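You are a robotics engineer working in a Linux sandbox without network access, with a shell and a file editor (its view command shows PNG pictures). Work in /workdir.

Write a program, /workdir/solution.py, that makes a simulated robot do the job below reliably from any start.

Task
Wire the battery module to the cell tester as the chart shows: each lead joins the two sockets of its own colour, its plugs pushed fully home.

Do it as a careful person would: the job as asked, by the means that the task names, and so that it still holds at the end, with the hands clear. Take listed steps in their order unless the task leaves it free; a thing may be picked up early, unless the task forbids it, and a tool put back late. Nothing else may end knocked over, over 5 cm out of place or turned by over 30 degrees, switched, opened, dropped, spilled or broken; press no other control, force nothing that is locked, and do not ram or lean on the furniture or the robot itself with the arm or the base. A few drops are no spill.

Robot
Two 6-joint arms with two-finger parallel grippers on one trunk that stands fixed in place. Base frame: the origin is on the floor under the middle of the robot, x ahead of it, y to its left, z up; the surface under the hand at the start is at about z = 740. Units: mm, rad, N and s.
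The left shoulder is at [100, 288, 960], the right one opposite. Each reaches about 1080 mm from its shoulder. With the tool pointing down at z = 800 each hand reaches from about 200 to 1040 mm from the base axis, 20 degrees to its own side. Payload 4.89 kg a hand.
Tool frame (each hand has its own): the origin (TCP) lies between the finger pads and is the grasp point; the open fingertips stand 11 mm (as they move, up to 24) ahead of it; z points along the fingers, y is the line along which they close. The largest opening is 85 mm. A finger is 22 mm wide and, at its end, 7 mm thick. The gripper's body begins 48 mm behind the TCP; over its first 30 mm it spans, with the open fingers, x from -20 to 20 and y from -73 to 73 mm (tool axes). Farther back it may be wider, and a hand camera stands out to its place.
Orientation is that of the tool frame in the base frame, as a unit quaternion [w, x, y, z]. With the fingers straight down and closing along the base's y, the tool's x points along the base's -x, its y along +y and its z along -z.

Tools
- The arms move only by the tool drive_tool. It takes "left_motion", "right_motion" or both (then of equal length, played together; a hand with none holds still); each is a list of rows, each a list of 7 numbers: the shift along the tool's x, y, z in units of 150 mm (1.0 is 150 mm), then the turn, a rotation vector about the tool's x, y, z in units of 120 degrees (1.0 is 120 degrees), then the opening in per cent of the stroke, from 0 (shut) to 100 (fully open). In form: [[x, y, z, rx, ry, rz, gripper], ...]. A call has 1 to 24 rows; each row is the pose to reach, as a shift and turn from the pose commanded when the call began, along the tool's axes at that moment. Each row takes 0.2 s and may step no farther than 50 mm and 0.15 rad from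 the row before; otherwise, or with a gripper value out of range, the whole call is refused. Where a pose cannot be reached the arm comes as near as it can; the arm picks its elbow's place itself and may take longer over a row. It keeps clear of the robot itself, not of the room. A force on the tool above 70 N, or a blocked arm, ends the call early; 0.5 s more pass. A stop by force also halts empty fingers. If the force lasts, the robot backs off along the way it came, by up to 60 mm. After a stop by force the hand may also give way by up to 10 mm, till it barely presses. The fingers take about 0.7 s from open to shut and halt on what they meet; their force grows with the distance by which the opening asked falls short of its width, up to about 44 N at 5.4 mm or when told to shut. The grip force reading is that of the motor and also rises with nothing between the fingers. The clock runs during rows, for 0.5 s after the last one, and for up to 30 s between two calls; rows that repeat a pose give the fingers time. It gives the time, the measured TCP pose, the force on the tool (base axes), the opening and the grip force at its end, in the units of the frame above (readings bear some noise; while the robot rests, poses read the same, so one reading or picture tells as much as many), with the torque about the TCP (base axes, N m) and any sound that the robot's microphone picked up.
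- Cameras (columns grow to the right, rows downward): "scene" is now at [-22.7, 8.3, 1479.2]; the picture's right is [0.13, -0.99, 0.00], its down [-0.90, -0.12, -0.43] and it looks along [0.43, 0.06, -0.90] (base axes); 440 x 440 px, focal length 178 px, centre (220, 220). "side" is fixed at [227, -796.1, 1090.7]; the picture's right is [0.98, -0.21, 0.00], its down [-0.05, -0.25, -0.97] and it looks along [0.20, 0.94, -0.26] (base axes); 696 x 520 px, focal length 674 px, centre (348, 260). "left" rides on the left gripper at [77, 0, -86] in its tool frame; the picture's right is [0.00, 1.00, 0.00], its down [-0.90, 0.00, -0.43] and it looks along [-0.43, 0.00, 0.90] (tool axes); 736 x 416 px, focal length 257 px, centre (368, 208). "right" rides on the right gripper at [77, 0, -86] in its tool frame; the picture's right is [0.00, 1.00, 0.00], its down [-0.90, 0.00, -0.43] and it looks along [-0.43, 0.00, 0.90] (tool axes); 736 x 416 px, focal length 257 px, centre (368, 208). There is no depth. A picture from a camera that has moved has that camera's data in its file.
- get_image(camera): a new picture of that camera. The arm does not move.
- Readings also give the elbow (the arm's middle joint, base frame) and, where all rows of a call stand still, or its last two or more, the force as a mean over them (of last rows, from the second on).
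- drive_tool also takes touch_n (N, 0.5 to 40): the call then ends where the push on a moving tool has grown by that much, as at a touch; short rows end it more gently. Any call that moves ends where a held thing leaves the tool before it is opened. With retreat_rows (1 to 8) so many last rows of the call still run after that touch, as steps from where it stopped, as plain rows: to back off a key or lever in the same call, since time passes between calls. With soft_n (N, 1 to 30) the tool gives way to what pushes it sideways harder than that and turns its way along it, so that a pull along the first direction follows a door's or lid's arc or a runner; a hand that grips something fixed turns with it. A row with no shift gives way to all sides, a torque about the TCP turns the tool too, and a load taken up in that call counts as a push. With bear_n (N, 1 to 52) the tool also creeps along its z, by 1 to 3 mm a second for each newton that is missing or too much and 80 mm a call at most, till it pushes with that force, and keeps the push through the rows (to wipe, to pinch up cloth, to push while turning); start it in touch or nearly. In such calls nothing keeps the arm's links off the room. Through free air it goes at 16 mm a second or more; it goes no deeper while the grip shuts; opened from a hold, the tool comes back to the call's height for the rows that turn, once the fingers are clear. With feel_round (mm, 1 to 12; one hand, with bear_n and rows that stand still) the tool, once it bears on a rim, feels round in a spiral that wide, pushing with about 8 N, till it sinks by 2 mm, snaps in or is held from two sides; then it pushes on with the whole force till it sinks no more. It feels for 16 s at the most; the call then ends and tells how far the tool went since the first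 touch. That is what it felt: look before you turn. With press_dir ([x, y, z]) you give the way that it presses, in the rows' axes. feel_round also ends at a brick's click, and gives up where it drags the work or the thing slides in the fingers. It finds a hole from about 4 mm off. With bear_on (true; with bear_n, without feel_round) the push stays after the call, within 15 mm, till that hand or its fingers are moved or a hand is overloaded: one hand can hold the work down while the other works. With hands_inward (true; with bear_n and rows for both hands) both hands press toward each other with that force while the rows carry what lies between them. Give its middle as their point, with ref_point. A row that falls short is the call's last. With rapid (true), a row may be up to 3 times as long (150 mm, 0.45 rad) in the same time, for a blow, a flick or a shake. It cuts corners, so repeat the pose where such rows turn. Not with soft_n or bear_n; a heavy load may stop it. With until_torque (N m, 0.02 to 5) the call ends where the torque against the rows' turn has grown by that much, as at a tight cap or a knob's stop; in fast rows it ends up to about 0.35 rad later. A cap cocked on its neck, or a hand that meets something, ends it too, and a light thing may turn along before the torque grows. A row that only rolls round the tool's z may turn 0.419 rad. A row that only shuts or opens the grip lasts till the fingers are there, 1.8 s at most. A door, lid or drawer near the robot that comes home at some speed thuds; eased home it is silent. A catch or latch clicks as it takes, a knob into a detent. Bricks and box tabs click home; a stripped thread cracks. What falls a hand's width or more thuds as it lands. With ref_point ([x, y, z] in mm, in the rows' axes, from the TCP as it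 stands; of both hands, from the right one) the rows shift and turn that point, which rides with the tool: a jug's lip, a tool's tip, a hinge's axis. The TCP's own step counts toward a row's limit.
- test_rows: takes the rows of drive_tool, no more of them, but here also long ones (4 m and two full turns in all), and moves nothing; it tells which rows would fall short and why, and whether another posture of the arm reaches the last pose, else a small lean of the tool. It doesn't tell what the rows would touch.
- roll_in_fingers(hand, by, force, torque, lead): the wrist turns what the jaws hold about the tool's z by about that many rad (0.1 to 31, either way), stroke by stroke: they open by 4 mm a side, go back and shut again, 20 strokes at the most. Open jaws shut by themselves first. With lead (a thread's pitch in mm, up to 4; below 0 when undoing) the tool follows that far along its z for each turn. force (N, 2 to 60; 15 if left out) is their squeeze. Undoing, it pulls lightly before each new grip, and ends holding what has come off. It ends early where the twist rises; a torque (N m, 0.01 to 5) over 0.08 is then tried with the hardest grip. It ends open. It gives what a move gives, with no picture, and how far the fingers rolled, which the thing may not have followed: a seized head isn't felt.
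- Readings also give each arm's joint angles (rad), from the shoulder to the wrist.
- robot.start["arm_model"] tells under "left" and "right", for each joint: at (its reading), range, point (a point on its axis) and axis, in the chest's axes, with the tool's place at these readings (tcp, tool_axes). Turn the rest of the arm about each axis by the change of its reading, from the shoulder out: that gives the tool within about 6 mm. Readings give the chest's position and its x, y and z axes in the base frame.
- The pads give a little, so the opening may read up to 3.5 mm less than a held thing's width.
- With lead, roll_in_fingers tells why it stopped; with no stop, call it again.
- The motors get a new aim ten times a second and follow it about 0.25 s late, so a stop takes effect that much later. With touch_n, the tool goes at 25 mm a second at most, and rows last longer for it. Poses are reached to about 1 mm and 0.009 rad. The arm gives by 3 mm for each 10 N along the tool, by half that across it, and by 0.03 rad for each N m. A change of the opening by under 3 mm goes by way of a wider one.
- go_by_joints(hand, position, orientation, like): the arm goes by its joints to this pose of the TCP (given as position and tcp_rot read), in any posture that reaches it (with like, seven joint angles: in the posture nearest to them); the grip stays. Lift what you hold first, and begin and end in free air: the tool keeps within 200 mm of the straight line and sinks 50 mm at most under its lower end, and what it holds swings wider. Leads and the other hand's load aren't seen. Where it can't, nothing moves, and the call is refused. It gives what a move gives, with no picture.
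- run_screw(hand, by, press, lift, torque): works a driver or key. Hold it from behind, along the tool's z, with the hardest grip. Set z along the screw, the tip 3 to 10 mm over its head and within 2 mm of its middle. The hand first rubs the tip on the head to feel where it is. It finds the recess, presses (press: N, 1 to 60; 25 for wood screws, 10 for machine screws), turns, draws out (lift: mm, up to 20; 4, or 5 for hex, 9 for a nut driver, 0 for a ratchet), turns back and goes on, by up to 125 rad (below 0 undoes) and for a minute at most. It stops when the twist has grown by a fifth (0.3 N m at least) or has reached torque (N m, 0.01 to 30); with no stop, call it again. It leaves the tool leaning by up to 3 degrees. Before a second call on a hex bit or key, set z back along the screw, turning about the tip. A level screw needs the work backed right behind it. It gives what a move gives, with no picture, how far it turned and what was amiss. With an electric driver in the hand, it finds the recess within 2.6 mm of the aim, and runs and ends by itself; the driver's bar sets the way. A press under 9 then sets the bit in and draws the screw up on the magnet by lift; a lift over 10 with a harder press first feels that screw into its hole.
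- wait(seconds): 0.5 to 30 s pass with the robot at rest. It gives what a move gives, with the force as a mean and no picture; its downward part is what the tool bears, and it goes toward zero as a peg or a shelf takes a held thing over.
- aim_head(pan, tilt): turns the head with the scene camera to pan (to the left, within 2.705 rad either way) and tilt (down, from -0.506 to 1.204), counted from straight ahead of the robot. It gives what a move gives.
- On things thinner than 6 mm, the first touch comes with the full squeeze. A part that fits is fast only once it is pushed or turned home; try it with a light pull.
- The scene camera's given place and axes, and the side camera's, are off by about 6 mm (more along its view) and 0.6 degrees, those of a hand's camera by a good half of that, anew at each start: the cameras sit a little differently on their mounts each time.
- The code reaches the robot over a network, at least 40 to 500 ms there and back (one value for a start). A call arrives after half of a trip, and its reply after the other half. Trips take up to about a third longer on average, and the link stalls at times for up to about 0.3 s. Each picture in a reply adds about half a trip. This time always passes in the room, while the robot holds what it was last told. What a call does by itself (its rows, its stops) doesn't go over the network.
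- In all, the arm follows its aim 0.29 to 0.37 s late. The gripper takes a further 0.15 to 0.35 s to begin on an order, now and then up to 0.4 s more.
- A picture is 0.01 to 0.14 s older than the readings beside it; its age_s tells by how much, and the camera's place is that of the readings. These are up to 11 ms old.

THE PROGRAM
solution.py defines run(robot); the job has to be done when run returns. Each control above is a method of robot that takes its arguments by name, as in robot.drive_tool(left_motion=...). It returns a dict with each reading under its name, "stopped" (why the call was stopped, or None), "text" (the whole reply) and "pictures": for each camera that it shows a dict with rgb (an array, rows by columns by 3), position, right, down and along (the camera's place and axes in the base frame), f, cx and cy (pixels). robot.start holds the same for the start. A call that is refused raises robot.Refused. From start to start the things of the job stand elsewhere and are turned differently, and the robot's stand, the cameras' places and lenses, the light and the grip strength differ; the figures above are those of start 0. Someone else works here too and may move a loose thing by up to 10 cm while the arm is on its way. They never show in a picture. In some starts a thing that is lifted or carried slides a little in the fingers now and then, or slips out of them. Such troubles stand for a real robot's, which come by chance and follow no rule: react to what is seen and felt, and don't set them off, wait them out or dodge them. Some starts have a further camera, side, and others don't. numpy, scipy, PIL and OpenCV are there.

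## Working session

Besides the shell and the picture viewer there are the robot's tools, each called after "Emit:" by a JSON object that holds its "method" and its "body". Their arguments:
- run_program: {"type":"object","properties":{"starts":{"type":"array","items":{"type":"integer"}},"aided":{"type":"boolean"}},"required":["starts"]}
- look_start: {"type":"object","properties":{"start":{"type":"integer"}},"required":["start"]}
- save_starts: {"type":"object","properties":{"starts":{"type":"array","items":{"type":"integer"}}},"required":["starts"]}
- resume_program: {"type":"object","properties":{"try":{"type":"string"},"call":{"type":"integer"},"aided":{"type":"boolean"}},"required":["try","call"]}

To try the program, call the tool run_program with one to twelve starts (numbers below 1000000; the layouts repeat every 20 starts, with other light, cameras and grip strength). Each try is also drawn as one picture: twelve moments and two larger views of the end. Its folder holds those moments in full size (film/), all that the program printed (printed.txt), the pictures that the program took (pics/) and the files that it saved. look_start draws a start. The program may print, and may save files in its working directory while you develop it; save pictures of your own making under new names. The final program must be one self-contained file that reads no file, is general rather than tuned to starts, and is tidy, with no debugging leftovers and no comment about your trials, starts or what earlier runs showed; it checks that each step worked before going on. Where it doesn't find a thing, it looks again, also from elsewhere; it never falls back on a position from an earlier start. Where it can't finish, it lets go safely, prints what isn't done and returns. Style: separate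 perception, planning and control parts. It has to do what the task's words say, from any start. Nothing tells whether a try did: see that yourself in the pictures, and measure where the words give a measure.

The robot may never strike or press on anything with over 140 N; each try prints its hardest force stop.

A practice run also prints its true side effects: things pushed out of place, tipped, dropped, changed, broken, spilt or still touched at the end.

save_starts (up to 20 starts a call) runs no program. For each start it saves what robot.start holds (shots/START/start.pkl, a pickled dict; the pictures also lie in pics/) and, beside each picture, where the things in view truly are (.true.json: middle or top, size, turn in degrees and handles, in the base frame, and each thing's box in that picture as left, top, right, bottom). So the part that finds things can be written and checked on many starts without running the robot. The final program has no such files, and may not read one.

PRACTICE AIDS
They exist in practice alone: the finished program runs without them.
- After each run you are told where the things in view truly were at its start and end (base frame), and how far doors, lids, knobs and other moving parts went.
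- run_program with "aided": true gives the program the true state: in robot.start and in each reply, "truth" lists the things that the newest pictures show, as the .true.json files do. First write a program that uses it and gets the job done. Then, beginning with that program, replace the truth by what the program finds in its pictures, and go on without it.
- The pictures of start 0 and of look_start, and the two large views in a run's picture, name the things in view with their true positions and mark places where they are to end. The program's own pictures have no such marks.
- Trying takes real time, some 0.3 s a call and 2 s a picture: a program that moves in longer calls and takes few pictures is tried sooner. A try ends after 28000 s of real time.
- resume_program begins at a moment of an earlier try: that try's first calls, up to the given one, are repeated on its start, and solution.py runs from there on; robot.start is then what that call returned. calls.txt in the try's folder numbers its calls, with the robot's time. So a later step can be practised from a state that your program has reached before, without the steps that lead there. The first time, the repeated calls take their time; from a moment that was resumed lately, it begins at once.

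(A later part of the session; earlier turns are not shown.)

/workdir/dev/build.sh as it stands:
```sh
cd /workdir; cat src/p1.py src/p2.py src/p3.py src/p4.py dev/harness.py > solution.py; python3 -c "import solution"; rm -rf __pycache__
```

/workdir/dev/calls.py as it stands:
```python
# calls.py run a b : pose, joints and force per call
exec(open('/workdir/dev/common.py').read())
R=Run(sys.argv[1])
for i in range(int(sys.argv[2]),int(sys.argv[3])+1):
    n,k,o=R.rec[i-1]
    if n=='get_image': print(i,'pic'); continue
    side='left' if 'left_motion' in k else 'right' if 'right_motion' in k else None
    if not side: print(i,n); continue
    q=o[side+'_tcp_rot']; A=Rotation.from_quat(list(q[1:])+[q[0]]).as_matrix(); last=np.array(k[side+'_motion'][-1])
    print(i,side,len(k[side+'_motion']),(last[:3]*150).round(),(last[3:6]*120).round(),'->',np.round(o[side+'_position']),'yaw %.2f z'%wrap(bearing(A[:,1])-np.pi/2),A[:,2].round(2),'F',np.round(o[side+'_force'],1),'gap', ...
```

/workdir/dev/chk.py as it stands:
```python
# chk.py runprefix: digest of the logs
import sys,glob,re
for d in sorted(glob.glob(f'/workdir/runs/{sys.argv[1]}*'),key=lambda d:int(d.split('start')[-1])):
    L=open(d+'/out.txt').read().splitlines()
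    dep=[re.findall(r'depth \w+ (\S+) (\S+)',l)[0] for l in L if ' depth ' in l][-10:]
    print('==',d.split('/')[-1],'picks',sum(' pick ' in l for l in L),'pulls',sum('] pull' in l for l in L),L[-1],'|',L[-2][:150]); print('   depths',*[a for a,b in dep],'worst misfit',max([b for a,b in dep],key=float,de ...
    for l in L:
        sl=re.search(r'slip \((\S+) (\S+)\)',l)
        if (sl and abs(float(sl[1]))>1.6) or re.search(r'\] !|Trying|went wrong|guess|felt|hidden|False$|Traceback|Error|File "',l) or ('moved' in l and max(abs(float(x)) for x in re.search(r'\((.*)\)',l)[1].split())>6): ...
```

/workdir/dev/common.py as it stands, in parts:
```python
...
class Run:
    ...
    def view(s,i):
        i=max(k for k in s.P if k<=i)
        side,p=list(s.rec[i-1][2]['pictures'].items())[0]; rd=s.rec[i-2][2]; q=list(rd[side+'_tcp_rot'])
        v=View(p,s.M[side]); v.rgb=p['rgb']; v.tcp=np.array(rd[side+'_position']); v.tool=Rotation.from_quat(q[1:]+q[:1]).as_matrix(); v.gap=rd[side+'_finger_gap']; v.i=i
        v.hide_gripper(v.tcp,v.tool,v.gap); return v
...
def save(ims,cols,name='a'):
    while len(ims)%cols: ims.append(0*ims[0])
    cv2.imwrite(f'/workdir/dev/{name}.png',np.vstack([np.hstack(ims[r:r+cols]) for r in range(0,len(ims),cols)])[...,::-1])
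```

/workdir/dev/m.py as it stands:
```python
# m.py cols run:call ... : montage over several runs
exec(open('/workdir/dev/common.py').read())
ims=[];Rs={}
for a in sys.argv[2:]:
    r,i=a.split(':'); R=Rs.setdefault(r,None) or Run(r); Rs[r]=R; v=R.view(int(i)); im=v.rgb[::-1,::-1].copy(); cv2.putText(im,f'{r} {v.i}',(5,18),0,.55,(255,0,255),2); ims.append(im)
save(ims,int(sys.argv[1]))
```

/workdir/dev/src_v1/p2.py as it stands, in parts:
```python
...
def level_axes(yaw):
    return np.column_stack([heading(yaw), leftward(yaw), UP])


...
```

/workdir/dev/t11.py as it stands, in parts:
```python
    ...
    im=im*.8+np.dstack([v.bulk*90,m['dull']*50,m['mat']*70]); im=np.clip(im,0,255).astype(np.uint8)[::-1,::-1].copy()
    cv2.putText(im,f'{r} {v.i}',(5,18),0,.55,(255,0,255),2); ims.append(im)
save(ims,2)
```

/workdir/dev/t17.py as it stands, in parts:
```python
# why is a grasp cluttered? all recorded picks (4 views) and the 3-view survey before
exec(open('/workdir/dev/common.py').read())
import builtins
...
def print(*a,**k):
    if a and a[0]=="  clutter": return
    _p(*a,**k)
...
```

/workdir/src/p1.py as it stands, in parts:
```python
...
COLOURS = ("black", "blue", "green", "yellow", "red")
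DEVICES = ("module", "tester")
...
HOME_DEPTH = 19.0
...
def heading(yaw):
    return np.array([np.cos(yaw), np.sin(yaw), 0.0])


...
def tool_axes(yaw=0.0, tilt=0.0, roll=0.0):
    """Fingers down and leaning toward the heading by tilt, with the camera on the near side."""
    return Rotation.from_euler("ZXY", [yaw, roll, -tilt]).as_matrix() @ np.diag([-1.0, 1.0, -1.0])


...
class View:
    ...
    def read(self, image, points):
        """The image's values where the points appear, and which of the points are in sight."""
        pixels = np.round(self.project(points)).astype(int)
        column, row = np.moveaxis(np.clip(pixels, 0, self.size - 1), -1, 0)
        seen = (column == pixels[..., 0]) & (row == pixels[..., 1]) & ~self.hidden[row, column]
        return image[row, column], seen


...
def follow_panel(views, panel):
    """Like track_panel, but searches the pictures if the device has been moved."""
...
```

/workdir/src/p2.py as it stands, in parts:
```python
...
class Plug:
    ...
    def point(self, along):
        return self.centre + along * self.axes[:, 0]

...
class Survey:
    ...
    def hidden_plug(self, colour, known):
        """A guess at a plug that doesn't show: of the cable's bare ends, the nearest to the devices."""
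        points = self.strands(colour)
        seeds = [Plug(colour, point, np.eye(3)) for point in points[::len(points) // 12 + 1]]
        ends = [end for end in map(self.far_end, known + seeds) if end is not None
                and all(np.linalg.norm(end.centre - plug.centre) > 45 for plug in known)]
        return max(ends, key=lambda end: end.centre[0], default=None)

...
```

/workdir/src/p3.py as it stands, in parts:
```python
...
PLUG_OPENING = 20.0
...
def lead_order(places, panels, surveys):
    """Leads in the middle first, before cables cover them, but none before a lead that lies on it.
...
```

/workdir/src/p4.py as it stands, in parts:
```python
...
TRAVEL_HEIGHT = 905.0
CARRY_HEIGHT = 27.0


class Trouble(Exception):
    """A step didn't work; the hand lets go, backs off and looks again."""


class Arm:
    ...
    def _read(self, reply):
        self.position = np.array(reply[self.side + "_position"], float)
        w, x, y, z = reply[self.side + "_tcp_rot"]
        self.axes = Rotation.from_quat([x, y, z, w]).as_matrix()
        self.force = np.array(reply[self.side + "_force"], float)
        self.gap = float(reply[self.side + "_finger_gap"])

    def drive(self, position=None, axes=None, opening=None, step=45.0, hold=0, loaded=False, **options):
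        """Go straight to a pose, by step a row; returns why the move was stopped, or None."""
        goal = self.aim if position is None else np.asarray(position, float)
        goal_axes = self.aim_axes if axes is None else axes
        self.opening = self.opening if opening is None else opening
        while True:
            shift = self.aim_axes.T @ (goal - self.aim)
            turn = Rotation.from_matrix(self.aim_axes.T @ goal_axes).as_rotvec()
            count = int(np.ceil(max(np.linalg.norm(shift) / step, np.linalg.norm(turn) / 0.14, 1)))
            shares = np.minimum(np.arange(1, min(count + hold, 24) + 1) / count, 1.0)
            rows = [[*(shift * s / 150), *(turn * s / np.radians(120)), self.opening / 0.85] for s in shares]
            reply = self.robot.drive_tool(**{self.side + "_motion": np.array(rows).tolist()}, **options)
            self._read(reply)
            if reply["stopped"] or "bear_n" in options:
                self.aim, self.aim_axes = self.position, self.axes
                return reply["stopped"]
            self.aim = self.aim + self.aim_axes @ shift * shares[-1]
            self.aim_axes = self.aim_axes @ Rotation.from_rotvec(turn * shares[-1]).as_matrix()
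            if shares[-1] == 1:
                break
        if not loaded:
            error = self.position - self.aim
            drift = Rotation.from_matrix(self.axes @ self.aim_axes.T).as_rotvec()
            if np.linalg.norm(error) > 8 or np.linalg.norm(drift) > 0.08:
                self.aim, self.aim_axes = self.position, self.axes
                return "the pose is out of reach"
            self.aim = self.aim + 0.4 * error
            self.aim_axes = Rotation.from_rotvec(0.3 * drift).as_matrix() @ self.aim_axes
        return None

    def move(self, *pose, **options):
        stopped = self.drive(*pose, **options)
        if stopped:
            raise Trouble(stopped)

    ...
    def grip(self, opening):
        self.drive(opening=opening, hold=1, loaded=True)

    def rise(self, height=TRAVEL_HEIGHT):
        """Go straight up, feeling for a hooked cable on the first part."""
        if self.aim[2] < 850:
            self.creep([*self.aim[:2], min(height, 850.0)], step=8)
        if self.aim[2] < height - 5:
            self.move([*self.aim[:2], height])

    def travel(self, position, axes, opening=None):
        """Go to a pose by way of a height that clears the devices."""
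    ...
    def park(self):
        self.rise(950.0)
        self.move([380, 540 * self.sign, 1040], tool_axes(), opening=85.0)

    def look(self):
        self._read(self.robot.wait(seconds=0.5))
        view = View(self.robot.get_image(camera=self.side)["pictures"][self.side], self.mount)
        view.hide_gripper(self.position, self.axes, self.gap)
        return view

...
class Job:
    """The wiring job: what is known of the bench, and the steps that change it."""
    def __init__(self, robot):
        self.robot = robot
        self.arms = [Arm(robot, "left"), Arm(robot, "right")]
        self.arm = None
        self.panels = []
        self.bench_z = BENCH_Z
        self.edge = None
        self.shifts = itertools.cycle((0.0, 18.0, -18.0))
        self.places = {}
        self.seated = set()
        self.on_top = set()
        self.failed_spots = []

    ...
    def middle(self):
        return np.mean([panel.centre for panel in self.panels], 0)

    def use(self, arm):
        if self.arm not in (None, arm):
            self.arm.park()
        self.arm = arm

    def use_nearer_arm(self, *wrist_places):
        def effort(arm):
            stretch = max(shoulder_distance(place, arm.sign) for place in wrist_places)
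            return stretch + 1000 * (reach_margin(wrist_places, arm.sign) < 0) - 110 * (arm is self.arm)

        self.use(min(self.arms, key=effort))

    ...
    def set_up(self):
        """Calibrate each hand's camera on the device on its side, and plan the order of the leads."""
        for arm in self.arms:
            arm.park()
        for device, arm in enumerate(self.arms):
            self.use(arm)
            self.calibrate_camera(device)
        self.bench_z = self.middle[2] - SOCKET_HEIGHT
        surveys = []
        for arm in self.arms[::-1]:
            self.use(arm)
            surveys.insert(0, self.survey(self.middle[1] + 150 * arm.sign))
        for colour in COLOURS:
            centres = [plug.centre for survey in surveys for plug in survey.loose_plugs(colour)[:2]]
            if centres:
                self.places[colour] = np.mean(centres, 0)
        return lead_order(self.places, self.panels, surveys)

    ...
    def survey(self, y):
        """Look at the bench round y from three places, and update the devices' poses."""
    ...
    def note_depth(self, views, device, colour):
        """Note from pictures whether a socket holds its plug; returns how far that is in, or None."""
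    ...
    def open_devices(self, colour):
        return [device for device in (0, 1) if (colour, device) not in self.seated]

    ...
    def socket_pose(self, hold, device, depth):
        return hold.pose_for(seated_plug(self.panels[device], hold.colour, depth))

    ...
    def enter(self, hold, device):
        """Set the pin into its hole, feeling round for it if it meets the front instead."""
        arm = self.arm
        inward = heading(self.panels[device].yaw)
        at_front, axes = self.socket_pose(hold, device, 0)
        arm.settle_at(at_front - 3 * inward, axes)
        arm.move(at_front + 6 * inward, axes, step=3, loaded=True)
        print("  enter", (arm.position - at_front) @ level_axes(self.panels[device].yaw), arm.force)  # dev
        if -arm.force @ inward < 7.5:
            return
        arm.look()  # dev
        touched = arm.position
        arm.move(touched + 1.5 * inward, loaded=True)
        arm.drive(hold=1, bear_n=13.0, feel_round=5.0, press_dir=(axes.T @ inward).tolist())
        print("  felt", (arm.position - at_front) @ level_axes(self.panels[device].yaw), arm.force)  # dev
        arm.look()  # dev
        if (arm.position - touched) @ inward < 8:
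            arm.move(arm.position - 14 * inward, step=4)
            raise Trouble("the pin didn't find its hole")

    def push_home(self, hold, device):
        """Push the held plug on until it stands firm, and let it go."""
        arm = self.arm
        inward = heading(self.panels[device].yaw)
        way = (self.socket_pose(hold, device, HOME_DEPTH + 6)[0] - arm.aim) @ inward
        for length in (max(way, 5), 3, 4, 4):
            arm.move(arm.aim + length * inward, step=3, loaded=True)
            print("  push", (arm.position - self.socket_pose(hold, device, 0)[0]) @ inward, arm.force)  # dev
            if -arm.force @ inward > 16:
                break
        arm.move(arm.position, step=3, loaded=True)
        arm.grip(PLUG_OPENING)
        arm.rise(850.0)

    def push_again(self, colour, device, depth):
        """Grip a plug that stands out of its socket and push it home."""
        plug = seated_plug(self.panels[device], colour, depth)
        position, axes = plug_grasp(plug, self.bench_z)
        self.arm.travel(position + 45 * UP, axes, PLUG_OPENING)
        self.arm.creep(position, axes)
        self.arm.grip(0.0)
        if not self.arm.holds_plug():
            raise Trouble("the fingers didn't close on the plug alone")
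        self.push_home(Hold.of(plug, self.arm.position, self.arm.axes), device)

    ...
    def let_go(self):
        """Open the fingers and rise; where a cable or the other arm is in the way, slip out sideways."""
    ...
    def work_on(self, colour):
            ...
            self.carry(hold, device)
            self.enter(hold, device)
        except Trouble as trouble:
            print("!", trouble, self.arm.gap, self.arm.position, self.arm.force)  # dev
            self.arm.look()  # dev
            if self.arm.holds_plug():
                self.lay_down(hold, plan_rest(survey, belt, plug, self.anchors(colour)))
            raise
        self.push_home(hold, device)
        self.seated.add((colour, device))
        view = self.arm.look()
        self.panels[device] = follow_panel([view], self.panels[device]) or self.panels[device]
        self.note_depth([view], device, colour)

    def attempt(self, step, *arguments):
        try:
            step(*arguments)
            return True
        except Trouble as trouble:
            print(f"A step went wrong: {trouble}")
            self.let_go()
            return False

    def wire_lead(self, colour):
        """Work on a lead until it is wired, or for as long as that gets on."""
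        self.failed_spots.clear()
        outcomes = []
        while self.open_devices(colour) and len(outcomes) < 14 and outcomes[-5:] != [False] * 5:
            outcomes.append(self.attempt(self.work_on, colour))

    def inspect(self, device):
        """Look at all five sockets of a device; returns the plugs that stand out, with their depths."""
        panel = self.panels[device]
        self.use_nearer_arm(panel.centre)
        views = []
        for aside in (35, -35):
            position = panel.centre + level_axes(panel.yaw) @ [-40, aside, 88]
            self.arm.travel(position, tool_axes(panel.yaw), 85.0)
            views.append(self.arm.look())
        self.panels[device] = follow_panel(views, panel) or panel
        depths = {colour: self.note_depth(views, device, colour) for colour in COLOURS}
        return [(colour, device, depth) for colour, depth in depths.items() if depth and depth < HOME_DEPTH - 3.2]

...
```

```bash
cd /workdir; python3 dev/chk.py 012 | cut -c1-150; python3 - <<'E'
exec(open('/workdir/dev/common.py').read())
ims=[]
for r in ('012_start75','012_start27'):
    R=Run(r)
    for i in (R.P[-6],R.P[-1]):
        v=R.view(i); im=v.rgb[::-1,::-1].copy(); cv2.putText(im,f'{r} {v.i}',(5,18),0,.55,(255,0,255),2); ims.append(im)
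save(ims,2)
E
```

```text
== 012_start22 picks 12 pulls 5 [577] real 890 cpu 70 | [577] All five leads are wired.
   depths 20.1 17.7 16.8 17.6 18.1 19.7 17.2 17.0 18.0 17.7 worst misfit .06
== 012_start24 picks 10 pulls 2 [496] real 722 cpu 58 | [496] All five leads are wired.
   depths 19.1 17.8 16.2 17.2 17.7 19.0 17.0 16.2 17.4 17.8 worst misfit .05
   [284] pick blue (472 191) 1.3 .03 free (.21 -.22 .39) -.13 .04 False
== 012_start25 picks 11 pulls 3 [518] real 839 cpu 69 | [518] All five leads are wired.
   depths 18.4 17.9 16.5 17.9 17.8 18.4 17.9 16.3 17.4 17.9 worst misfit .06
== 012_start27 picks 16 pulls 12 [803] real 1247 cpu 94 | [803] All five leads are wired.
   depths 19.6 18.0 17.4 17.7 17.9 19.7 16.7 16.9 17.7 18.1 worst misfit .05
   [399] A step went wrong: the fingers met something on the way down
   [427]   slip (-2.3 1.1) .14
   [645]   slip (1.9 -.46) .01
== 012_start38 picks 11 pulls 5 [577] real 847 cpu 69 | [577] All five leads are wired.
   depths 19.1 17.6 17.5 17.7 17.9 18.7 17.3 17.2 17.8 17.8 worst misfit .06
   [107] A step went wrong: the pose is out of reach
== 012_start40 picks 10 pulls 4 [536] real 835 cpu 64 | [536] All five leads are wired.
   depths 19.8 17.4 17.4 17.7 17.9 19.3 17.3 17.7 17.7 18.1 worst misfit .05
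   [377]   slip (-2.2 -.42) .02
== 012_start48 picks 10 pulls 4 [536] real 837 cpu 62 | [536] All five leads are wired.
   depths 19.1 17.2 17.4 17.7 18.0 19.4 16.4 17.4 18.3 18.1 worst misfit .05
   [386] A step went wrong: stopped in row 14 (right hand): the force on the tool changed by as much as was asked; the commanded pose now lies on the 
== 012_start53 picks 12 pulls 7 [627] real 1015 cpu 76 | [627] All five leads are wired.
   depths 18.9 18.0 17.1 17.6 17.9 18.9 17.5 17.0 17.8 17.9 worst misfit .05
== 012_start54 picks 10 pulls 3 [520] real 887 cpu 65 | [520] All five leads are wired.
   depths 19.5 17.7 17.8 17.7 17.9 20.8 16.3 17.7 18.0 18.4 worst misfit .06
   [293]   slip (2.1 -.73) .01
== 012_start59 picks 10 pulls 11 [652] real 991 cpu 87 | [652] All five leads are wired.
   depths 18.9 17.5 17.2 17.1 17.7 18.7 16.7 17.4 16.9 17.7 worst misfit .04
   [352]   guess (440 107 747 -1.4)
   [361]   guess (465 205 746 .96)
   [369] A step went wrong: the fingers missed the cable
   [381] A step went wrong: the cable has no free stretch
   [390]   guess (440 110 746 -1.3)
   [399]   guess (413 -6.5 753 .30)
   [493]   slip (1.7 -.73) .01
== 012_start75 picks 10 pulls 10 [611] real 1000 cpu 78 | [611] All five leads are wired.
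   depths 20.0 17.6 17.1 17.5 18.1 19.0 16.5 17.6 18.0 18.1 worst misfit .05
   [194]   slip (2.2 -.13) .01
   [319] A step went wrong: the cable has no free stretch
== 012_start76 picks 10 pulls 4 [545] real 846 cpu 67 | [545] All five leads are wired.
   depths 19.7 17.9 17.2 17.7 17.6 19.9 17.5 16.7 17.6 18.0 worst misfit .05
```

View /workdir/dev/a.png

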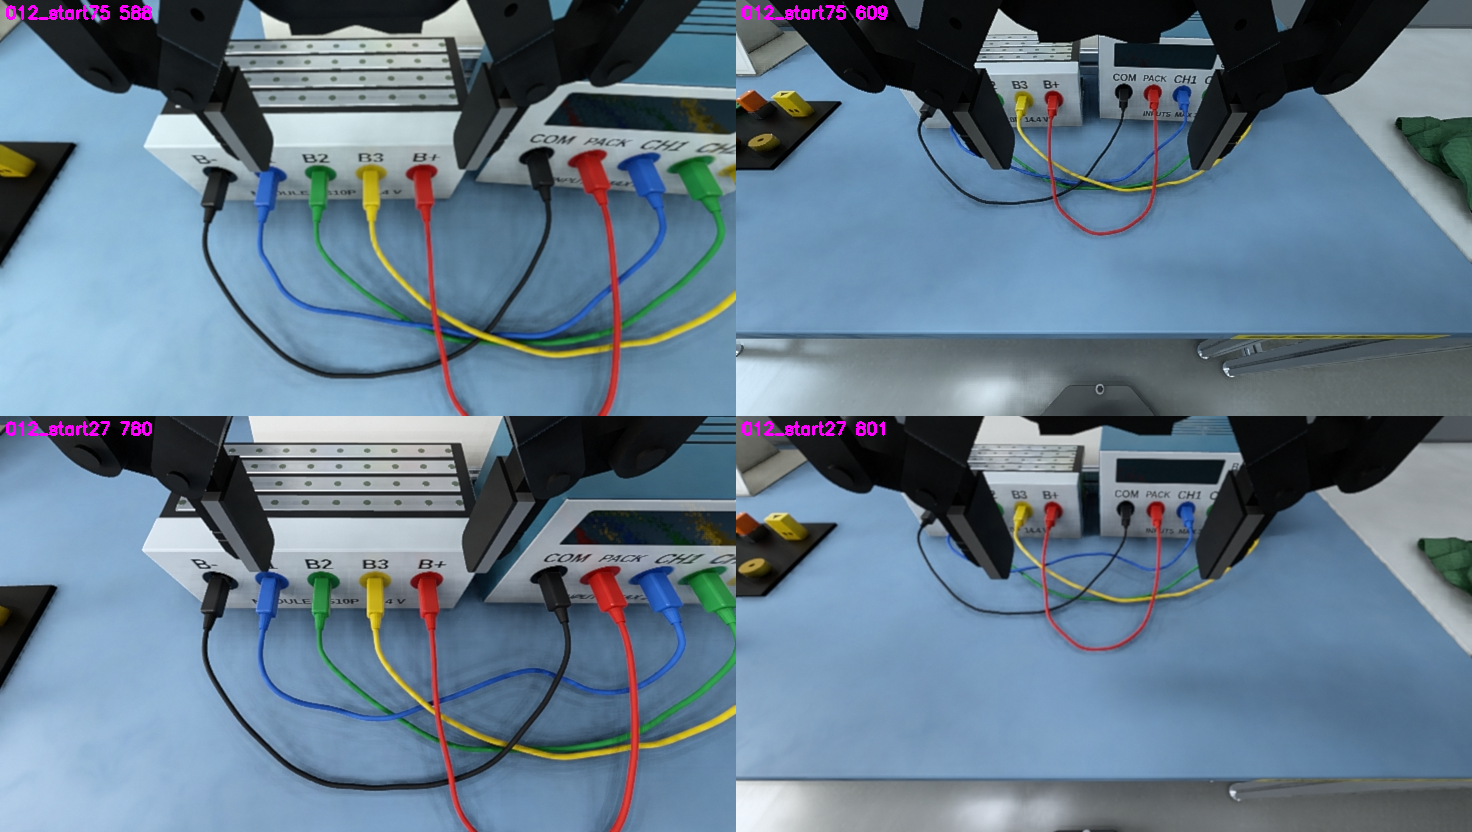

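```bash
cd /workdir; grep -h "cross\|] (\|ends\|pull\|wrong\|clutter\|guess\|] !" runs/012_start27/out.txt | cut -c1-150 | head -60; echo; grep -h "cross\|] (\|ends\|pull\|wrong\|clutter\|guess\|] !" runs/012_start59/out.txt | cut -c1-150 | head -50; echo; sed -n '/^\[9/,/^\[11/p' runs/012_start38/out.txt | cut -c1-150; python3 dev/calls.py 012_start38 100 110 | cut -c1-200; sed -n '/^\[37/,/^\[40/p' runs/012_start48/out.txt | cut -c1-150
```

```text
[70] (green blue yellow black red) (black blue green yellow red)
[81] ends green (426 -151 745 -.05 -.01 .03) (431 -38.9 745 -.04 -.02 .04)
[113] ends green (422 -146 746 -.82 .01 .04)
[146] ends blue (529 -22.1 745 -.07 .00 .02) (536 89.7 745 -.06 .00 .04)
[146] pull (529 -22.1 745) -62.7 True (435 -17.0 742 -.07 14.0 331 43.0 .00) 4
[169] ends blue (424 14.7 745 -.24 -.05 .03) (535 89.6 745 -.11 -.01 .04)
[169] pull (535 89.6 745) .93 True (487 96.1 743 -.21 14.0 448 119 .00) 4
[194] ends blue (496 108 745 -.21 .00 .02) (425 13.3 744 -.23 -.06 .02)
[200]   clutter .00 0 15
[200]   clutter 3.5 0 8
[200] pull (425 13.3 744) 43.9 True (372 26.8 743 -.29 14.0 353 99.3 .00) 4
[225] ends blue (492 111 745 -.50 -.01 .03) (404 74.2 745 -.39 -.07 .05)
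[229]   clutter .00 3 54
[229]   clutter 3.5 3 42
[229] pull (404 74.2 745) 89.4 True (362 91.3 745 -.38 14.0 347 149 .00) 4
[255] ends blue (494 112 744 -.61 -.03 .02) (390 127 744 -.32 -.03 .05)
[292] ends blue (390 47.3 744 -1.8 .05 .05)
[296]   clutter .00 1 93
[296]   clutter 3.5 1 73
[296] pull (390 47.3 744) 93.5 True (450 90.3 753 -.81 14.0 471 69.1 .00) 4
[320] ends blue (394 42.0 745 -2.1 -.06 .05)
[324]   clutter .00 0 97
[324]   clutter 3.5 0 78
[324] pull (394 42.0 745) 85.8 True (461 86.9 755 -.56 14.0 468 57.9 .00) 4
[348] ends blue (393 26.0 745 -2.2 -.10 .05)
[348] pull (393 26.0 745) 80.6 True (469 63.7 758 -.53 14.0 454 37.7 .00) 4
[370] ends blue (380 -2.0 743 -2.2 .04 .18)
[370] pull (380 -2.0 743) 89.3 True (463 46.2 755 -.27 14.0 463 -149 .00) 4
[393] ends blue (385 -133 745 1.9 .14 .03)
[397]   clutter .00 0 16
[399] A step went wrong: the fingers met something on the way down
[412] ends blue (385 -129 747 1.8 -.05 .03)
[416]   clutter .00 0 10
[416]   clutter 3.5 0 2
[448] ends blue (575 130 742 .36 -.01 .08)
[448] pull (575 130 742) 12.8 True (517 105 748 .57 14.0 431 81.7 .00) 4
[473] ends blue (482 109 744 .52 -.03 .03)
[506] ends yellow (512 -314 746 -.08 .01 .05) (521 -203 746 -.09 .03 .05)
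[506] pull (521 -203 746) 10.6 True (479 -199 745 -.10 14.0 436 -211 .00) 4
[529] ends yellow (476 -214 746 -.11 -.00 .04) (512 -314 745 -.09 .01 .05)
[563] ends yellow (505 -260 745 -1.2 -.02 .05)
[596] ends black (502 311 745 -.16 -.03 .03) (483 201 746 -.18 -.00 .04)
[631] ends black (493 230 745 1.3 -.00 .04)
[664] ends red (452 56.2 745 .96 -.01 .06) (583 -45.9 746 .59 .02 .07)
[664] pull (452 56.2 745) 2.2 True (427 22.8 744 .93 14.0 390 -42.1 .00) 4
[687] ends red (416 -8.3 744 .91 -.04 .04) (583 -45.9 746 .61 .07 .07)
[687] pull (583 -45.9 746) -21.9 True (459 -164 740 .50 14.0 285 -211 .00) 4
[713] ends red (365 -66.8 745 .53 -.04 .04) (434 -128 744 .40 -.03 .04)
[746] ends red (446 -136 746 -.66 .02 .04)
[750]   clutter .00 0 1

[70]   cross yellow green 1.6 88 2.3
[70]   cross black blue 1.7 224 .08
[70] (yellow green blue black red) (black blue green yellow red)
[81] ends yellow (455 -325 745 .34 .00 .05) (415 -219 746 .32 .03 .05)
[85]   clutter .00 0 2
[115] ends yellow (454 -313 746 -.90 -.05 .05)
[148] ends green (477 -172 746 -.11 .03 .04) (463 -283 746 -.12 .01 .07)
[148] pull (477 -172 746) -60.0 True (378 -159 742 -.14 14.0 258 -159 .00) 4
[172] ends green (358 -162 745 -.08 -.01 .03) (436 -270 746 -.17 .03 .04)
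[172] pull (436 -270 746) 2.5 True (395 -264 745 -.13 14.0 335 -264 .00) 4
[195] ends green (358 -162 745 -.06 .00 .04) (376 -267 746 -.12 .03 .04)
[229] ends green (380 -258 746 -1.3 -.00 .04)
[261] ends blue (485 123 745 -.21 .02 .03) (461 13.2 745 -.09 .03 .04)
[261] pull (461 13.2 745) -6.6 True (415 17.9 743 -.14 14.0 340 17.9 .00) 4
[284] ends blue (386 10.4 745 -.15 -.01 .02) (484 123 746 -.21 .03 .03)
[318] ends blue (474 104 746 .93 .01 .03)
[352] ends black (436 168 744 .49 .05 .04)
[352]   guess (440 107 747 -1.4)
[361] ends black (436 168 744 .48 .03 .04)
[361]   guess (465 205 746 .96)
[361] pull (465 205 746) 133 True (443 172 747 .57 14.0 378 134 .00) 4
[369] A step went wrong: the fingers missed the cable
[381] ends black (437 167 744 .58 -.01 .03) (498 61.6 746 .46 -.35 .11)
[381] pull (498 61.6 746) -16.0 True None 4
[381] pull (498 61.6 746) -16.0 False None 4
[381] pull (498 61.6 746) -16.0 True None 3
[381] A step went wrong: the cable has no free stretch
[390] ends black (438 167 744 .59 .04 .04)
[390]   guess (440 110 746 -1.3)
[399] ends black (437 167 745 .59 .02 .04)
[399]   guess (413 -6.5 753 .30)
[399] pull (413 -6.5 753) -.74 True (327 9.9 743 -.95 14.0 290 74.8 .00) 4
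[421] ends black (439 168 745 .21 .00 .03) (482 31.6 749 .14 -.18 .04)
[421] pull (482 31.6 749) -35.9 True (400 20.2 755 .16 14.0 295 20.2 .00) 4
[443] ends black (438 167 745 .30 .02 .04) (381 18.7 744 .04 -.01 .04)
[479] ends black (438 156 744 1.1 -.00 .04)
[514] ends red (463 -135 746 -.06 .06 .06) (471 -22.9 746 -.10 .03 .06)
[514] pull (463 -135 746) -61.0 True (373 -129 741 -.06 14.0 257 -160 .00) 4
[538] ends red (346 -161 745 .04 -.01 .04) (452 -29.5 747 .21 -.00 .06)
[538] pull (452 -29.5 747) -61.1 True (365 -41.2 741 .02 14.0 261 -101 .00) 4
[562] ends red (348 -163 744 .11 .00 .04) (347 -88.1 745 .22 .02 .05)
[595] ends red (359 -174 746 -.69 .03 .05)

[90]   grip 12.1 (.13 .53 -.43)
[94]   panel (-1.8 -1.1) -.00
[97]   slip (-.46 -.00) .01
[99]   enter (6.1 -.13 .42) (-2.6 .60 .20)
[100]   push 18.7 (-18.4 -.40 3.3)
[105]   depth yellow 18.2 .03
[107] A step went wrong: the pose is out of reach
[117] ends yellow (491 -170 746 -.64 -.03 .05)
100 left 7 [-19.  -0.   4.] [0. 0. 0.] -> [522. 140. 805.] yaw 0.10 z [ 0.2   0.02 -0.98] F [-18.4  -0.4   3.3] gap 12.1 J [0.33 0.41 0.   2.14 2.74 1.66 0.42] 
101 left 3 [ 6.  0. -2.] [0. 0. 0.] -> [522. 140. 805.] yaw 0.10 z [ 0.21  0.02 -0.98] F [-0.5  0.2 -0.6] gap 12.1 J [0.33 0.41 0.   2.15 2.75 1.66 0.42] 
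102 left 2 [0. 0. 0.] [0. 0. 0.] -> [522. 140. 805.] yaw 0.10 z [ 0.21  0.02 -0.98] F [-0.5  0.   1.2] gap 20.0 J [0.33 0.41 0.   2.15 2.75 1.66 0.42] 
103 left 6 [ -9.  -0. -44.] [0. 0. 0.] -> [524. 139. 851.] yaw 0.10 z [ 0.21  0.02 -0.98] F [0.3 0.3 0.4] gap 20.0 J [0.33 0.31 0.   2.12 2.62 1.66 0.42] 
104 wait
105 pic
106 left 3 [-21.  -0. -97.] [0. 0. 0.] -> [524. 138. 948.] yaw 0.10 z [ 0.21  0.02 -0.98] F [-0.3  0.3  0.4] gap 20.0 J [0.34 0.14 0.   2.01 2.35 1.66 0.42] 
107 left 10 [  82.  413. -112.] [ 0. 12.  6.] -> [ 384.  536. 1047.] yaw 0.00 z [-0. -0. -1.] F [-0.7  1.   0.5] gap 85.2 J [-0.74 -0.41  0.    2.14  1.72  1.57 -0.74] 
108 left 1 [3. 4. 7.] [-0. -0.  0.] -> [ 380.  542. 1039.] yaw 0.00 z [ 0.  0. -1.] F [0.3 0.5 0.1] gap 85.2 J [-0.76 -0.42  0.    2.16  1.75  1.57 -0.76] 
109 right 9 [  2. 362. 112.] [ 0.  0. -0.] -> [ 380. -178.  931.] yaw -0.00 z [-0. -0. -1.] F [-0.2  0.5  0.8] gap 85.3 J [ 0.31 -0.13  0.    2.26  2.13  1.57  0.31] 
110 wait
[377] ends red (472 -46.9 746 -.25 .04 .06) (462 61.7 745 -.04 -.04 .08)
[377] pull (472 -46.9 746) -61.1 True (383 -32.7 742 -.04 14.0 267 -63.7 .00) 4
[384]   cable 3.2 (.69 .89 1.4)
[386] A step went wrong: stopped in row 14 (right hand): the force on the tool changed by as much as was asked; the commanded pose now lies on the row
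[398] ends red (442 -40.5 746 -.01 -.02 .05) (461 61.2 746 -.05 -.04 .08)
[398] pull (442 -40.5 746) -36.3 True (363 -39.4 743 -.02 14.0 285 -84.4 .00) 4
[406]   cable 2.8 (.67 .87 1.6)
```

```bash
cd /workdir; python3 dev/m.py 3 012_start27:194 012_start27:225 012_start27:292 012_start27:320 012_start27:370 012_start27:393 012_start27:448 012_start59:352 012_start59:381; python3 - <<'E'
import cv2
im=cv2.imread('/workdir/dev/a.png'); cv2.imwrite('/workdir/dev/a.png',cv2.resize(im,None,fx=.8,fy=.8,interpolation=cv2.INTER_AREA))
E
```

```text
(no output)
```

View /workdir/dev/a.png

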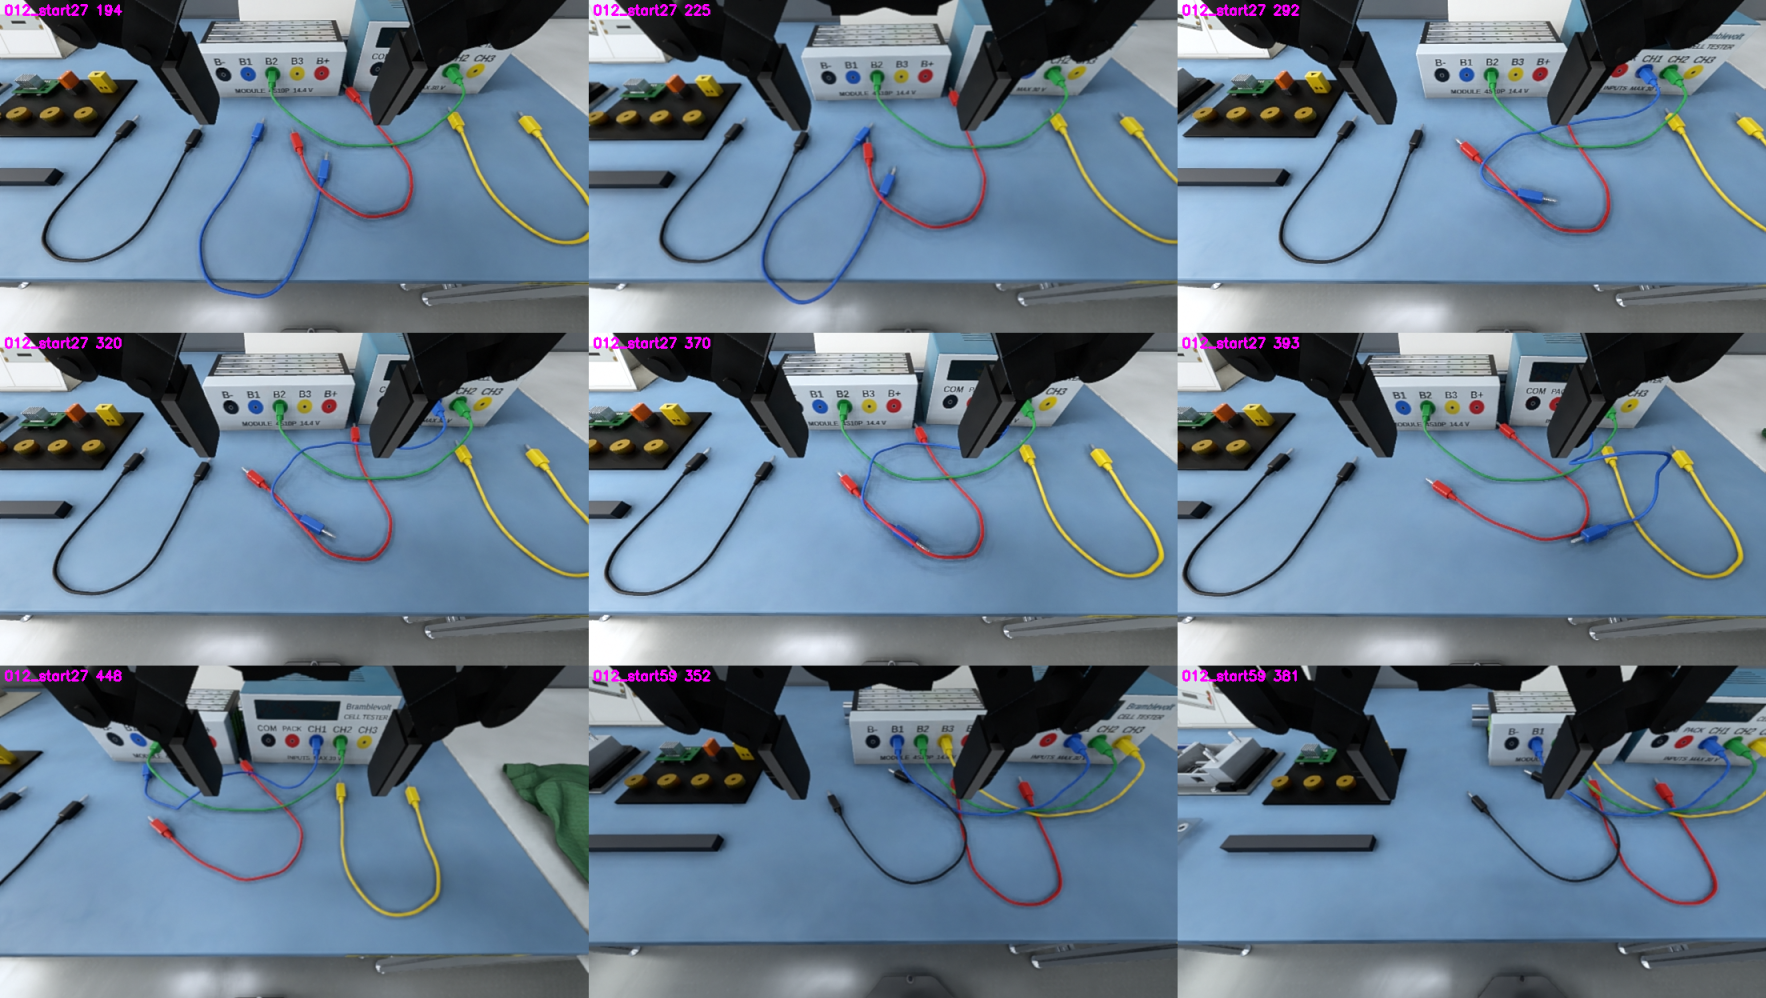

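```bash
cd /workdir; sed -n '/^\[412/,/^\[448/p' runs/012_start27/out.txt | cut -c1-150; python3 dev/calls.py 012_start27 417 438 | cut -c1-130; python3 dev/m.py 2 012_start27:416 012_start27:424 012_start27:427 012_start27:437
```

```text
[412] ends blue (385 -129 747 1.8 -.05 .03)
[416] pick blue (385 -128) 1.8 .05 free (.29 -.81 2.2) -.03 .03 True
[416]   clutter .00 0 10
[416]   clutter 3.5 0 2
[419]   grip 12.5 (.13 -.15 .35)
[424]   panel (.32 -.13) -.00
[427]   slip (-2.3 1.1) .14
[429]   enter (3.7 -.19 -.38) (-5.7 -.70 -.30)
[430]   push 19.5 (-14.5 3.5 -.30)
[431]   push 21.8 (-15.4 3.9 -.20)
[432]   push 22.0 (-26.7 -.20 2.2)
[437]   depth blue -6.2 .43
[448] ends blue (575 130 742 .36 -.01 .08)
417 right 4 [ 9.  1. 53.] [-0. -3. -0.] -> [ 386. -134.  786.] yaw 1.80 z [-0.05  0.21 -0.98] F [0.4 0.2 0.5] gap 19.6 J [ 0.28  0
418 right 5 [ 3. -0. 16.] [ 0.  0. -0.] -> [ 386. -134.  770.] yaw 1.80 z [-0.05  0.21 -0.98] F [1.2 0.  0.8] gap 19.6 J [ 0.28  0
419 right 2 [0. 0. 0.] [0. 0. 0.] -> [ 386. -134.  770.] yaw 1.80 z [-0.05  0.21 -0.98] F [ 0.3  0.3 -0.3] gap 12.5 J [ 0.28  0.32
420 right 9 [-14.   0. -65.] [0. 0. 0.] -> [ 385. -134.  836.] yaw 1.80 z [-0.05  0.21 -0.98] F [0.3 0.2 0.5] gap 12.5 J [ 0.28  0
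421 right 24 [-175. -157.   37.] [17. -0. 80.] -> [498.  76. 836.] yaw 0.38 z [ 0.2   0.08 -0.98] F [ 0.5 -0.1 -0.2] gap 12.5 J [0
422 right 6 [-44.  38.  10.] [ 4. -0. 20.] -> [527. 128. 836.] yaw 0.02 z [ 0.21  0.01 -0.98] F [-0.4  0.   0. ] gap 12.5 J [0.72 
423 wait
424 pic
425 right 4 [-8. -0. 29.] [0. 0. 0.] -> [542. 128. 809.] yaw 0.02 z [ 0.21  0.01 -0.98] F [ 0.6 -0.3 -1.2] gap 12.5 J [0.71 0.73 0
426 wait
427 pic
428 right 1 [-4. -1.  1.] [0. 0. 0.] -> [546. 127. 808.] yaw 0.02 z [ 0.21  0.01 -0.98] F [-0.9 -0.3  0.5] gap 12.5 J [0.7  0.73 0
429 right 4 [-9.  0.  2.] [0. 0. 0.] -> [553. 127. 808.] yaw 0.02 z [ 0.21  0.   -0.98] F [-5.7 -0.7 -0.3] gap 12.5 J [0.7  0.74 0
430 right 7 [-19.   0.   4.] [0. 0. 0.] -> [568. 130. 808.] yaw 0.03 z [ 0.2   0.   -0.98] F [-14.5   3.5  -0.3] gap 11.9 J [0.68 
431 right 1 [-3. -0.  1.] [0. 0. 0.] -> [571. 130. 808.] yaw 0.03 z [ 0.2   0.   -0.98] F [-15.4   3.9  -0.2] gap 11.9 J [0.68 0.7
432 right 2 [-4.  0.  1.] [0. 0. 0.] -> [571. 130. 808.] yaw 0.03 z [ 0.19  0.   -0.98] F [-26.7  -0.2   2.2] gap 11.9 J [0.68 0.7
433 right 4 [10.  2. -1.] [0. 0. 0.] -> [570. 131. 807.] yaw 0.02 z [ 0.21  0.   -0.98] F [-3.8  0.6  0.7] gap 11.9 J [0.69 0.77 0
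434 right 2 [0. 0. 0.] [0. 0. 0.] -> [571. 130. 808.] yaw 0.02 z [ 0.21  0.   -0.98] F [-0.6 -0.1  0.3] gap 20.2 J [0.69 0.77 0.  
435 right 6 [ -9.   0. -41.] [0. 0. 0.] -> [571. 130. 850.] yaw 0.02 z [ 0.21  0.   -0.98] F [0.1 0.4 0.1] gap 20.2 J [0.69 0.71 0
436 wait
437 pic
438 right 1 [-0. -0. -0.] [0. 0. 0.] -> [571. 130. 850.] yaw 0.02 z [ 0.21  0.   -0.98] F [0.8 0.6 1. ] gap 20.2 J [0.69 0.71 0.  
```

View /workdir/dev/a.png

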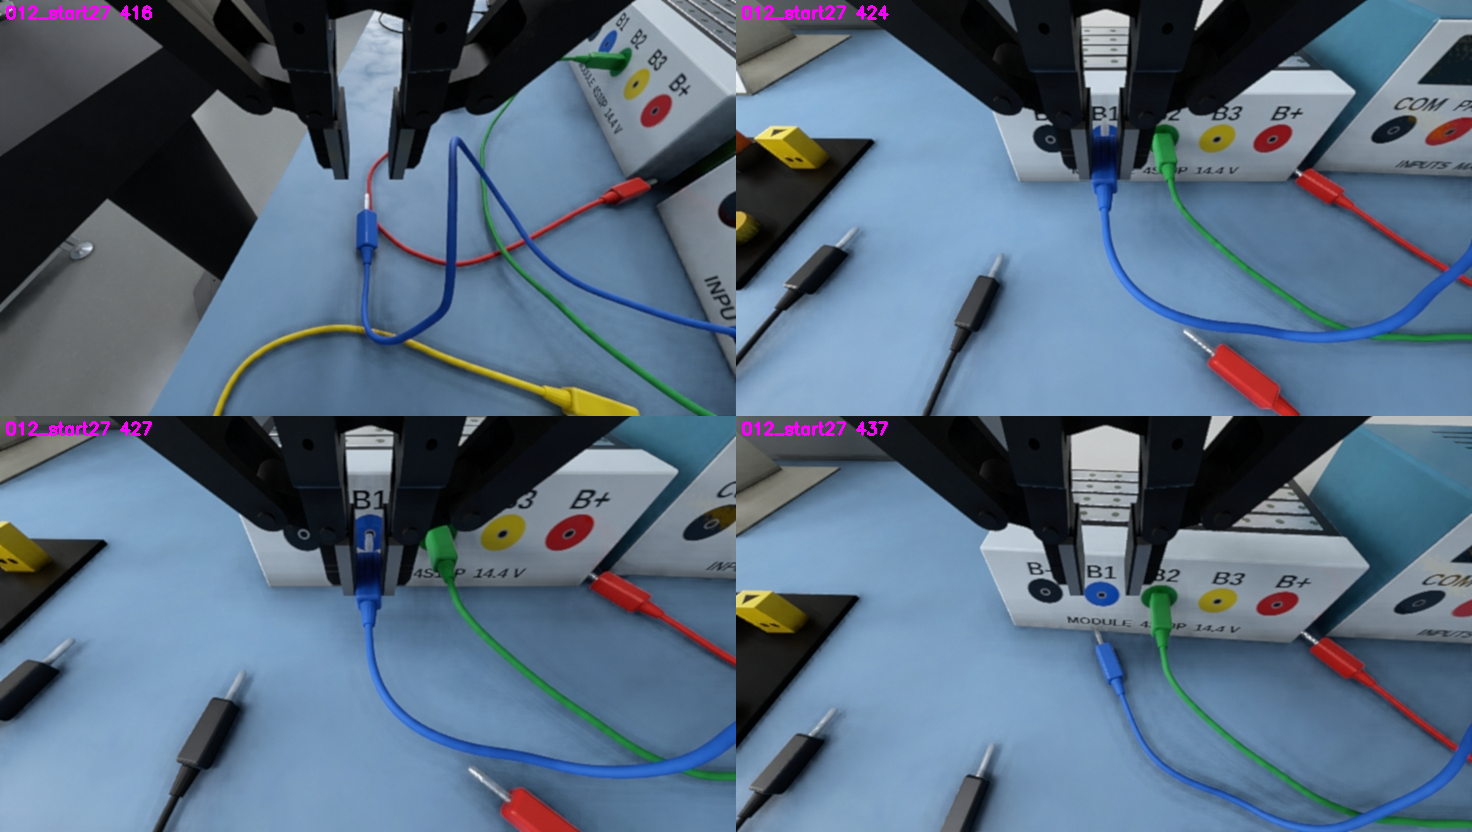

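```bash
cd /workdir; cp -r src dev/src_v3; python3 - <<'E'
p='src/p2.py'; s=open(p).read()
s=s.replace("all(np.linalg.norm(end.centre - plug.centre) > 45 for plug in known)]","all(np.linalg.norm(end.centre - plug.point(15.0)) > 50 for plug in known)]")
open(p,'w').write(s)
p='src/p4.py'; s=open(p).read()
s=s.replace('''        if not loaded:
            error = self.position - self.aim
            drift = Rotation.from_matrix(self.axes @ self.aim_axes.T).as_rotvec()
            if np.linalg.norm(error) > 8 or np.linalg.norm(drift) > 0.08:
                self.aim, self.aim_axes = self.position, self.axes
                return "the pose is out of reach"
            self.aim = self.aim + 0.4 * error
            self.aim_axes = Rotation.from_rotvec(0.3 * drift).as_matrix() @ self.aim_axes
        return None
''','''        return None if loaded else self._check_arrival()

    def _check_arrival(self):
        """Why the tool isn't at its aim, or None; what is left of the error corrects the next move."""
        for waited in (False, True):
            error = self.position - self.aim
            drift = Rotation.from_matrix(self.axes @ self.aim_axes.T).as_rotvec()
            if np.linalg.norm(error) < 8 and np.linalg.norm(drift) < 0.08:
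                self.aim = self.aim + 0.4 * error
                self.aim_axes = Rotation.from_rotvec(0.3 * drift).as_matrix() @ self.aim_axes
                return None
            if not waited:
                self._read(self.robot.wait(seconds=1.0))
        self.aim, self.aim_axes = self.position, self.axes
        return "the pose is out of reach"
''')
s=s.replace("        self.arm = None\n","        self.arm = self.arms[0]\n")
s=s.replace("        if self.arm not in (None, arm):\n","        if arm is not self.arm:\n")
s=s.replace("        self.seated = set()\n","        self.seated = set()\n        self.proud = []\n")
s=s.replace("if -arm.force @ inward < 7.5:","if -arm.force @ inward < 5.0:")
old=s[s.index("    def push_home("):s.index("    def push_again(")]
new='''    def push_home(self, hold, device):
        """Push the held plug on until it stands firm, and let it go; returns how far it seemed to go in."""
        arm = self.arm
        inward = heading(self.panels[device].yaw)
        at_front, _ = self.socket_pose(hold, device, 0)
        for length in (max(HOME_DEPTH + 6 - (arm.aim - at_front) @ inward, 5), 3, 4, 4):
            arm.move(arm.aim + length * inward, step=3, loaded=True)
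            depth = (arm.position - at_front) @ inward
            print("  push", depth, arm.force)  # dev
            if -arm.force @ inward > 16:
                break
        arm.move(arm.position, step=3, loaded=True)
        arm.grip(PLUG_OPENING)
        arm.rise(850.0)
        return depth

'''
s=s.replace(old,new)
s=s.replace('''        self.push_home(hold, device)
        self.seated.add((colour, device))
        view = self.arm.look()
        self.panels[device] = follow_panel([view], self.panels[device]) or self.panels[device]
        self.note_depth([view], device, colour)
''','''        pushed = self.push_home(hold, device)
        self.seated.add((colour, device))
        view = self.arm.look()
        self.panels[device] = follow_panel([view], self.panels[device]) or self.panels[device]
        seen = self.note_depth([view], device, colour)
        if seen and (seen < LEAST_SEEN_DEPTH or pushed < LEAST_PUSHED_DEPTH):
            print("! again", seen, pushed)  # dev
            self.push_again(colour, device, min(seen, HOME_DEPTH))
''')
s=s.replace("CARRY_HEIGHT = 27.0\n","""CARRY_HEIGHT = 27.0

# A plug counts as home if the pictures and the arm's travel show it at least this far in.
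LEAST_SEEN_DEPTH = HOME_DEPTH - 3.2
LEAST_PUSHED_DEPTH = HOME_DEPTH - 1.5
""")
old=s[s.index("    def attempt("):s.index("    def wire_lead(")]
new='''    def attempt(self, step, *arguments):
        """Do a step and tell whether it worked; if it didn't, the hand is freed."""
        try:
            step(*arguments)
            return True
        except (Trouble, ValueError) as trouble:
            print(f"A step went wrong: {trouble}")
            self.let_go()
            return False

    def insist(self, step):
        if not any(self.attempt(step) for _ in range(3)):
            raise Trouble(f"the step {step.__name__} keeps failing")

'''
s=s.replace(old,new)
s=s.replace("        return lead_order(self.places, self.panels, surveys)","        self.order = lead_order(self.places, self.panels, surveys)\n        print(self.order, list(self.places))  # dev")
s=s.replace("        self.places = {}\n","        self.order = []\n        self.places = {}\n")
old=s[s.index("    def inspect("):]
new='''    def inspect(self):
        """Look at all sockets from close by, and note the plugs that are missing or stand out."""
        self.proud = []
        for device, panel in enumerate(self.panels):
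            self.use_nearer_arm(panel.centre)
            views = []
            for aside in (35, -35):
                position = panel.centre + level_axes(panel.yaw) @ [-40, aside, 88]
                self.arm.travel(position, tool_axes(panel.yaw), 85.0)
                views.append(self.arm.look())
            self.panels[device] = follow_panel(views, panel) or panel
            for colour in COLOURS:
                depth = self.note_depth(views, device, colour)
                if depth and depth < LEAST_SEEN_DEPTH:
                    self.proud.append((colour, device, depth))

    def left_over(self):
        return ([f"the {c} plug isn't in the {DEVICES[d]}" for c in COLOURS for d in self.open_devices(c)]
                + [f"the {c} plug isn't fully home in the {DEVICES[d]}" for c, d, _ in self.proud])

    def wire(self):
        """Wire, inspect and mend until all is right."""
        self.insist(self.set_up)
        for _ in range(4):
            for plug in self.proud:
                self.attempt(self.push_again, *plug)
            for colour in self.order:
                self.wire_lead(colour)
            self.insist(self.inspect)
            if not self.left_over():
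                break
        self.survey(self.middle[1])  # dev
        print("panels", *[(*p.centre, p.yaw) for p in self.panels])  # dev

    def stand_clear(self):
        self.let_go()
        self.arm.park()


def run(robot):
    job = Job(robot)
    faults = []
    for part, failure in ((job.wire, "the work was given up"), (job.stand_clear, "the hand isn't clear")):
        try:
            part()
        except (Trouble, robot.Refused) as trouble:
            faults.append(f"{failure} ({trouble})")
    faults += job.left_over()
    print("Not done: " + "; ".join(faults) if faults else "All five leads are wired.")
'''
s=s.replace(old,new)
open(p,'w').write(s)
E
sh dev/build.sh; ls runs/012_start27
```

```text
calls.txt
film
film.png
out.txt
pics
printed.txt
rec.pkl
solution.py
```

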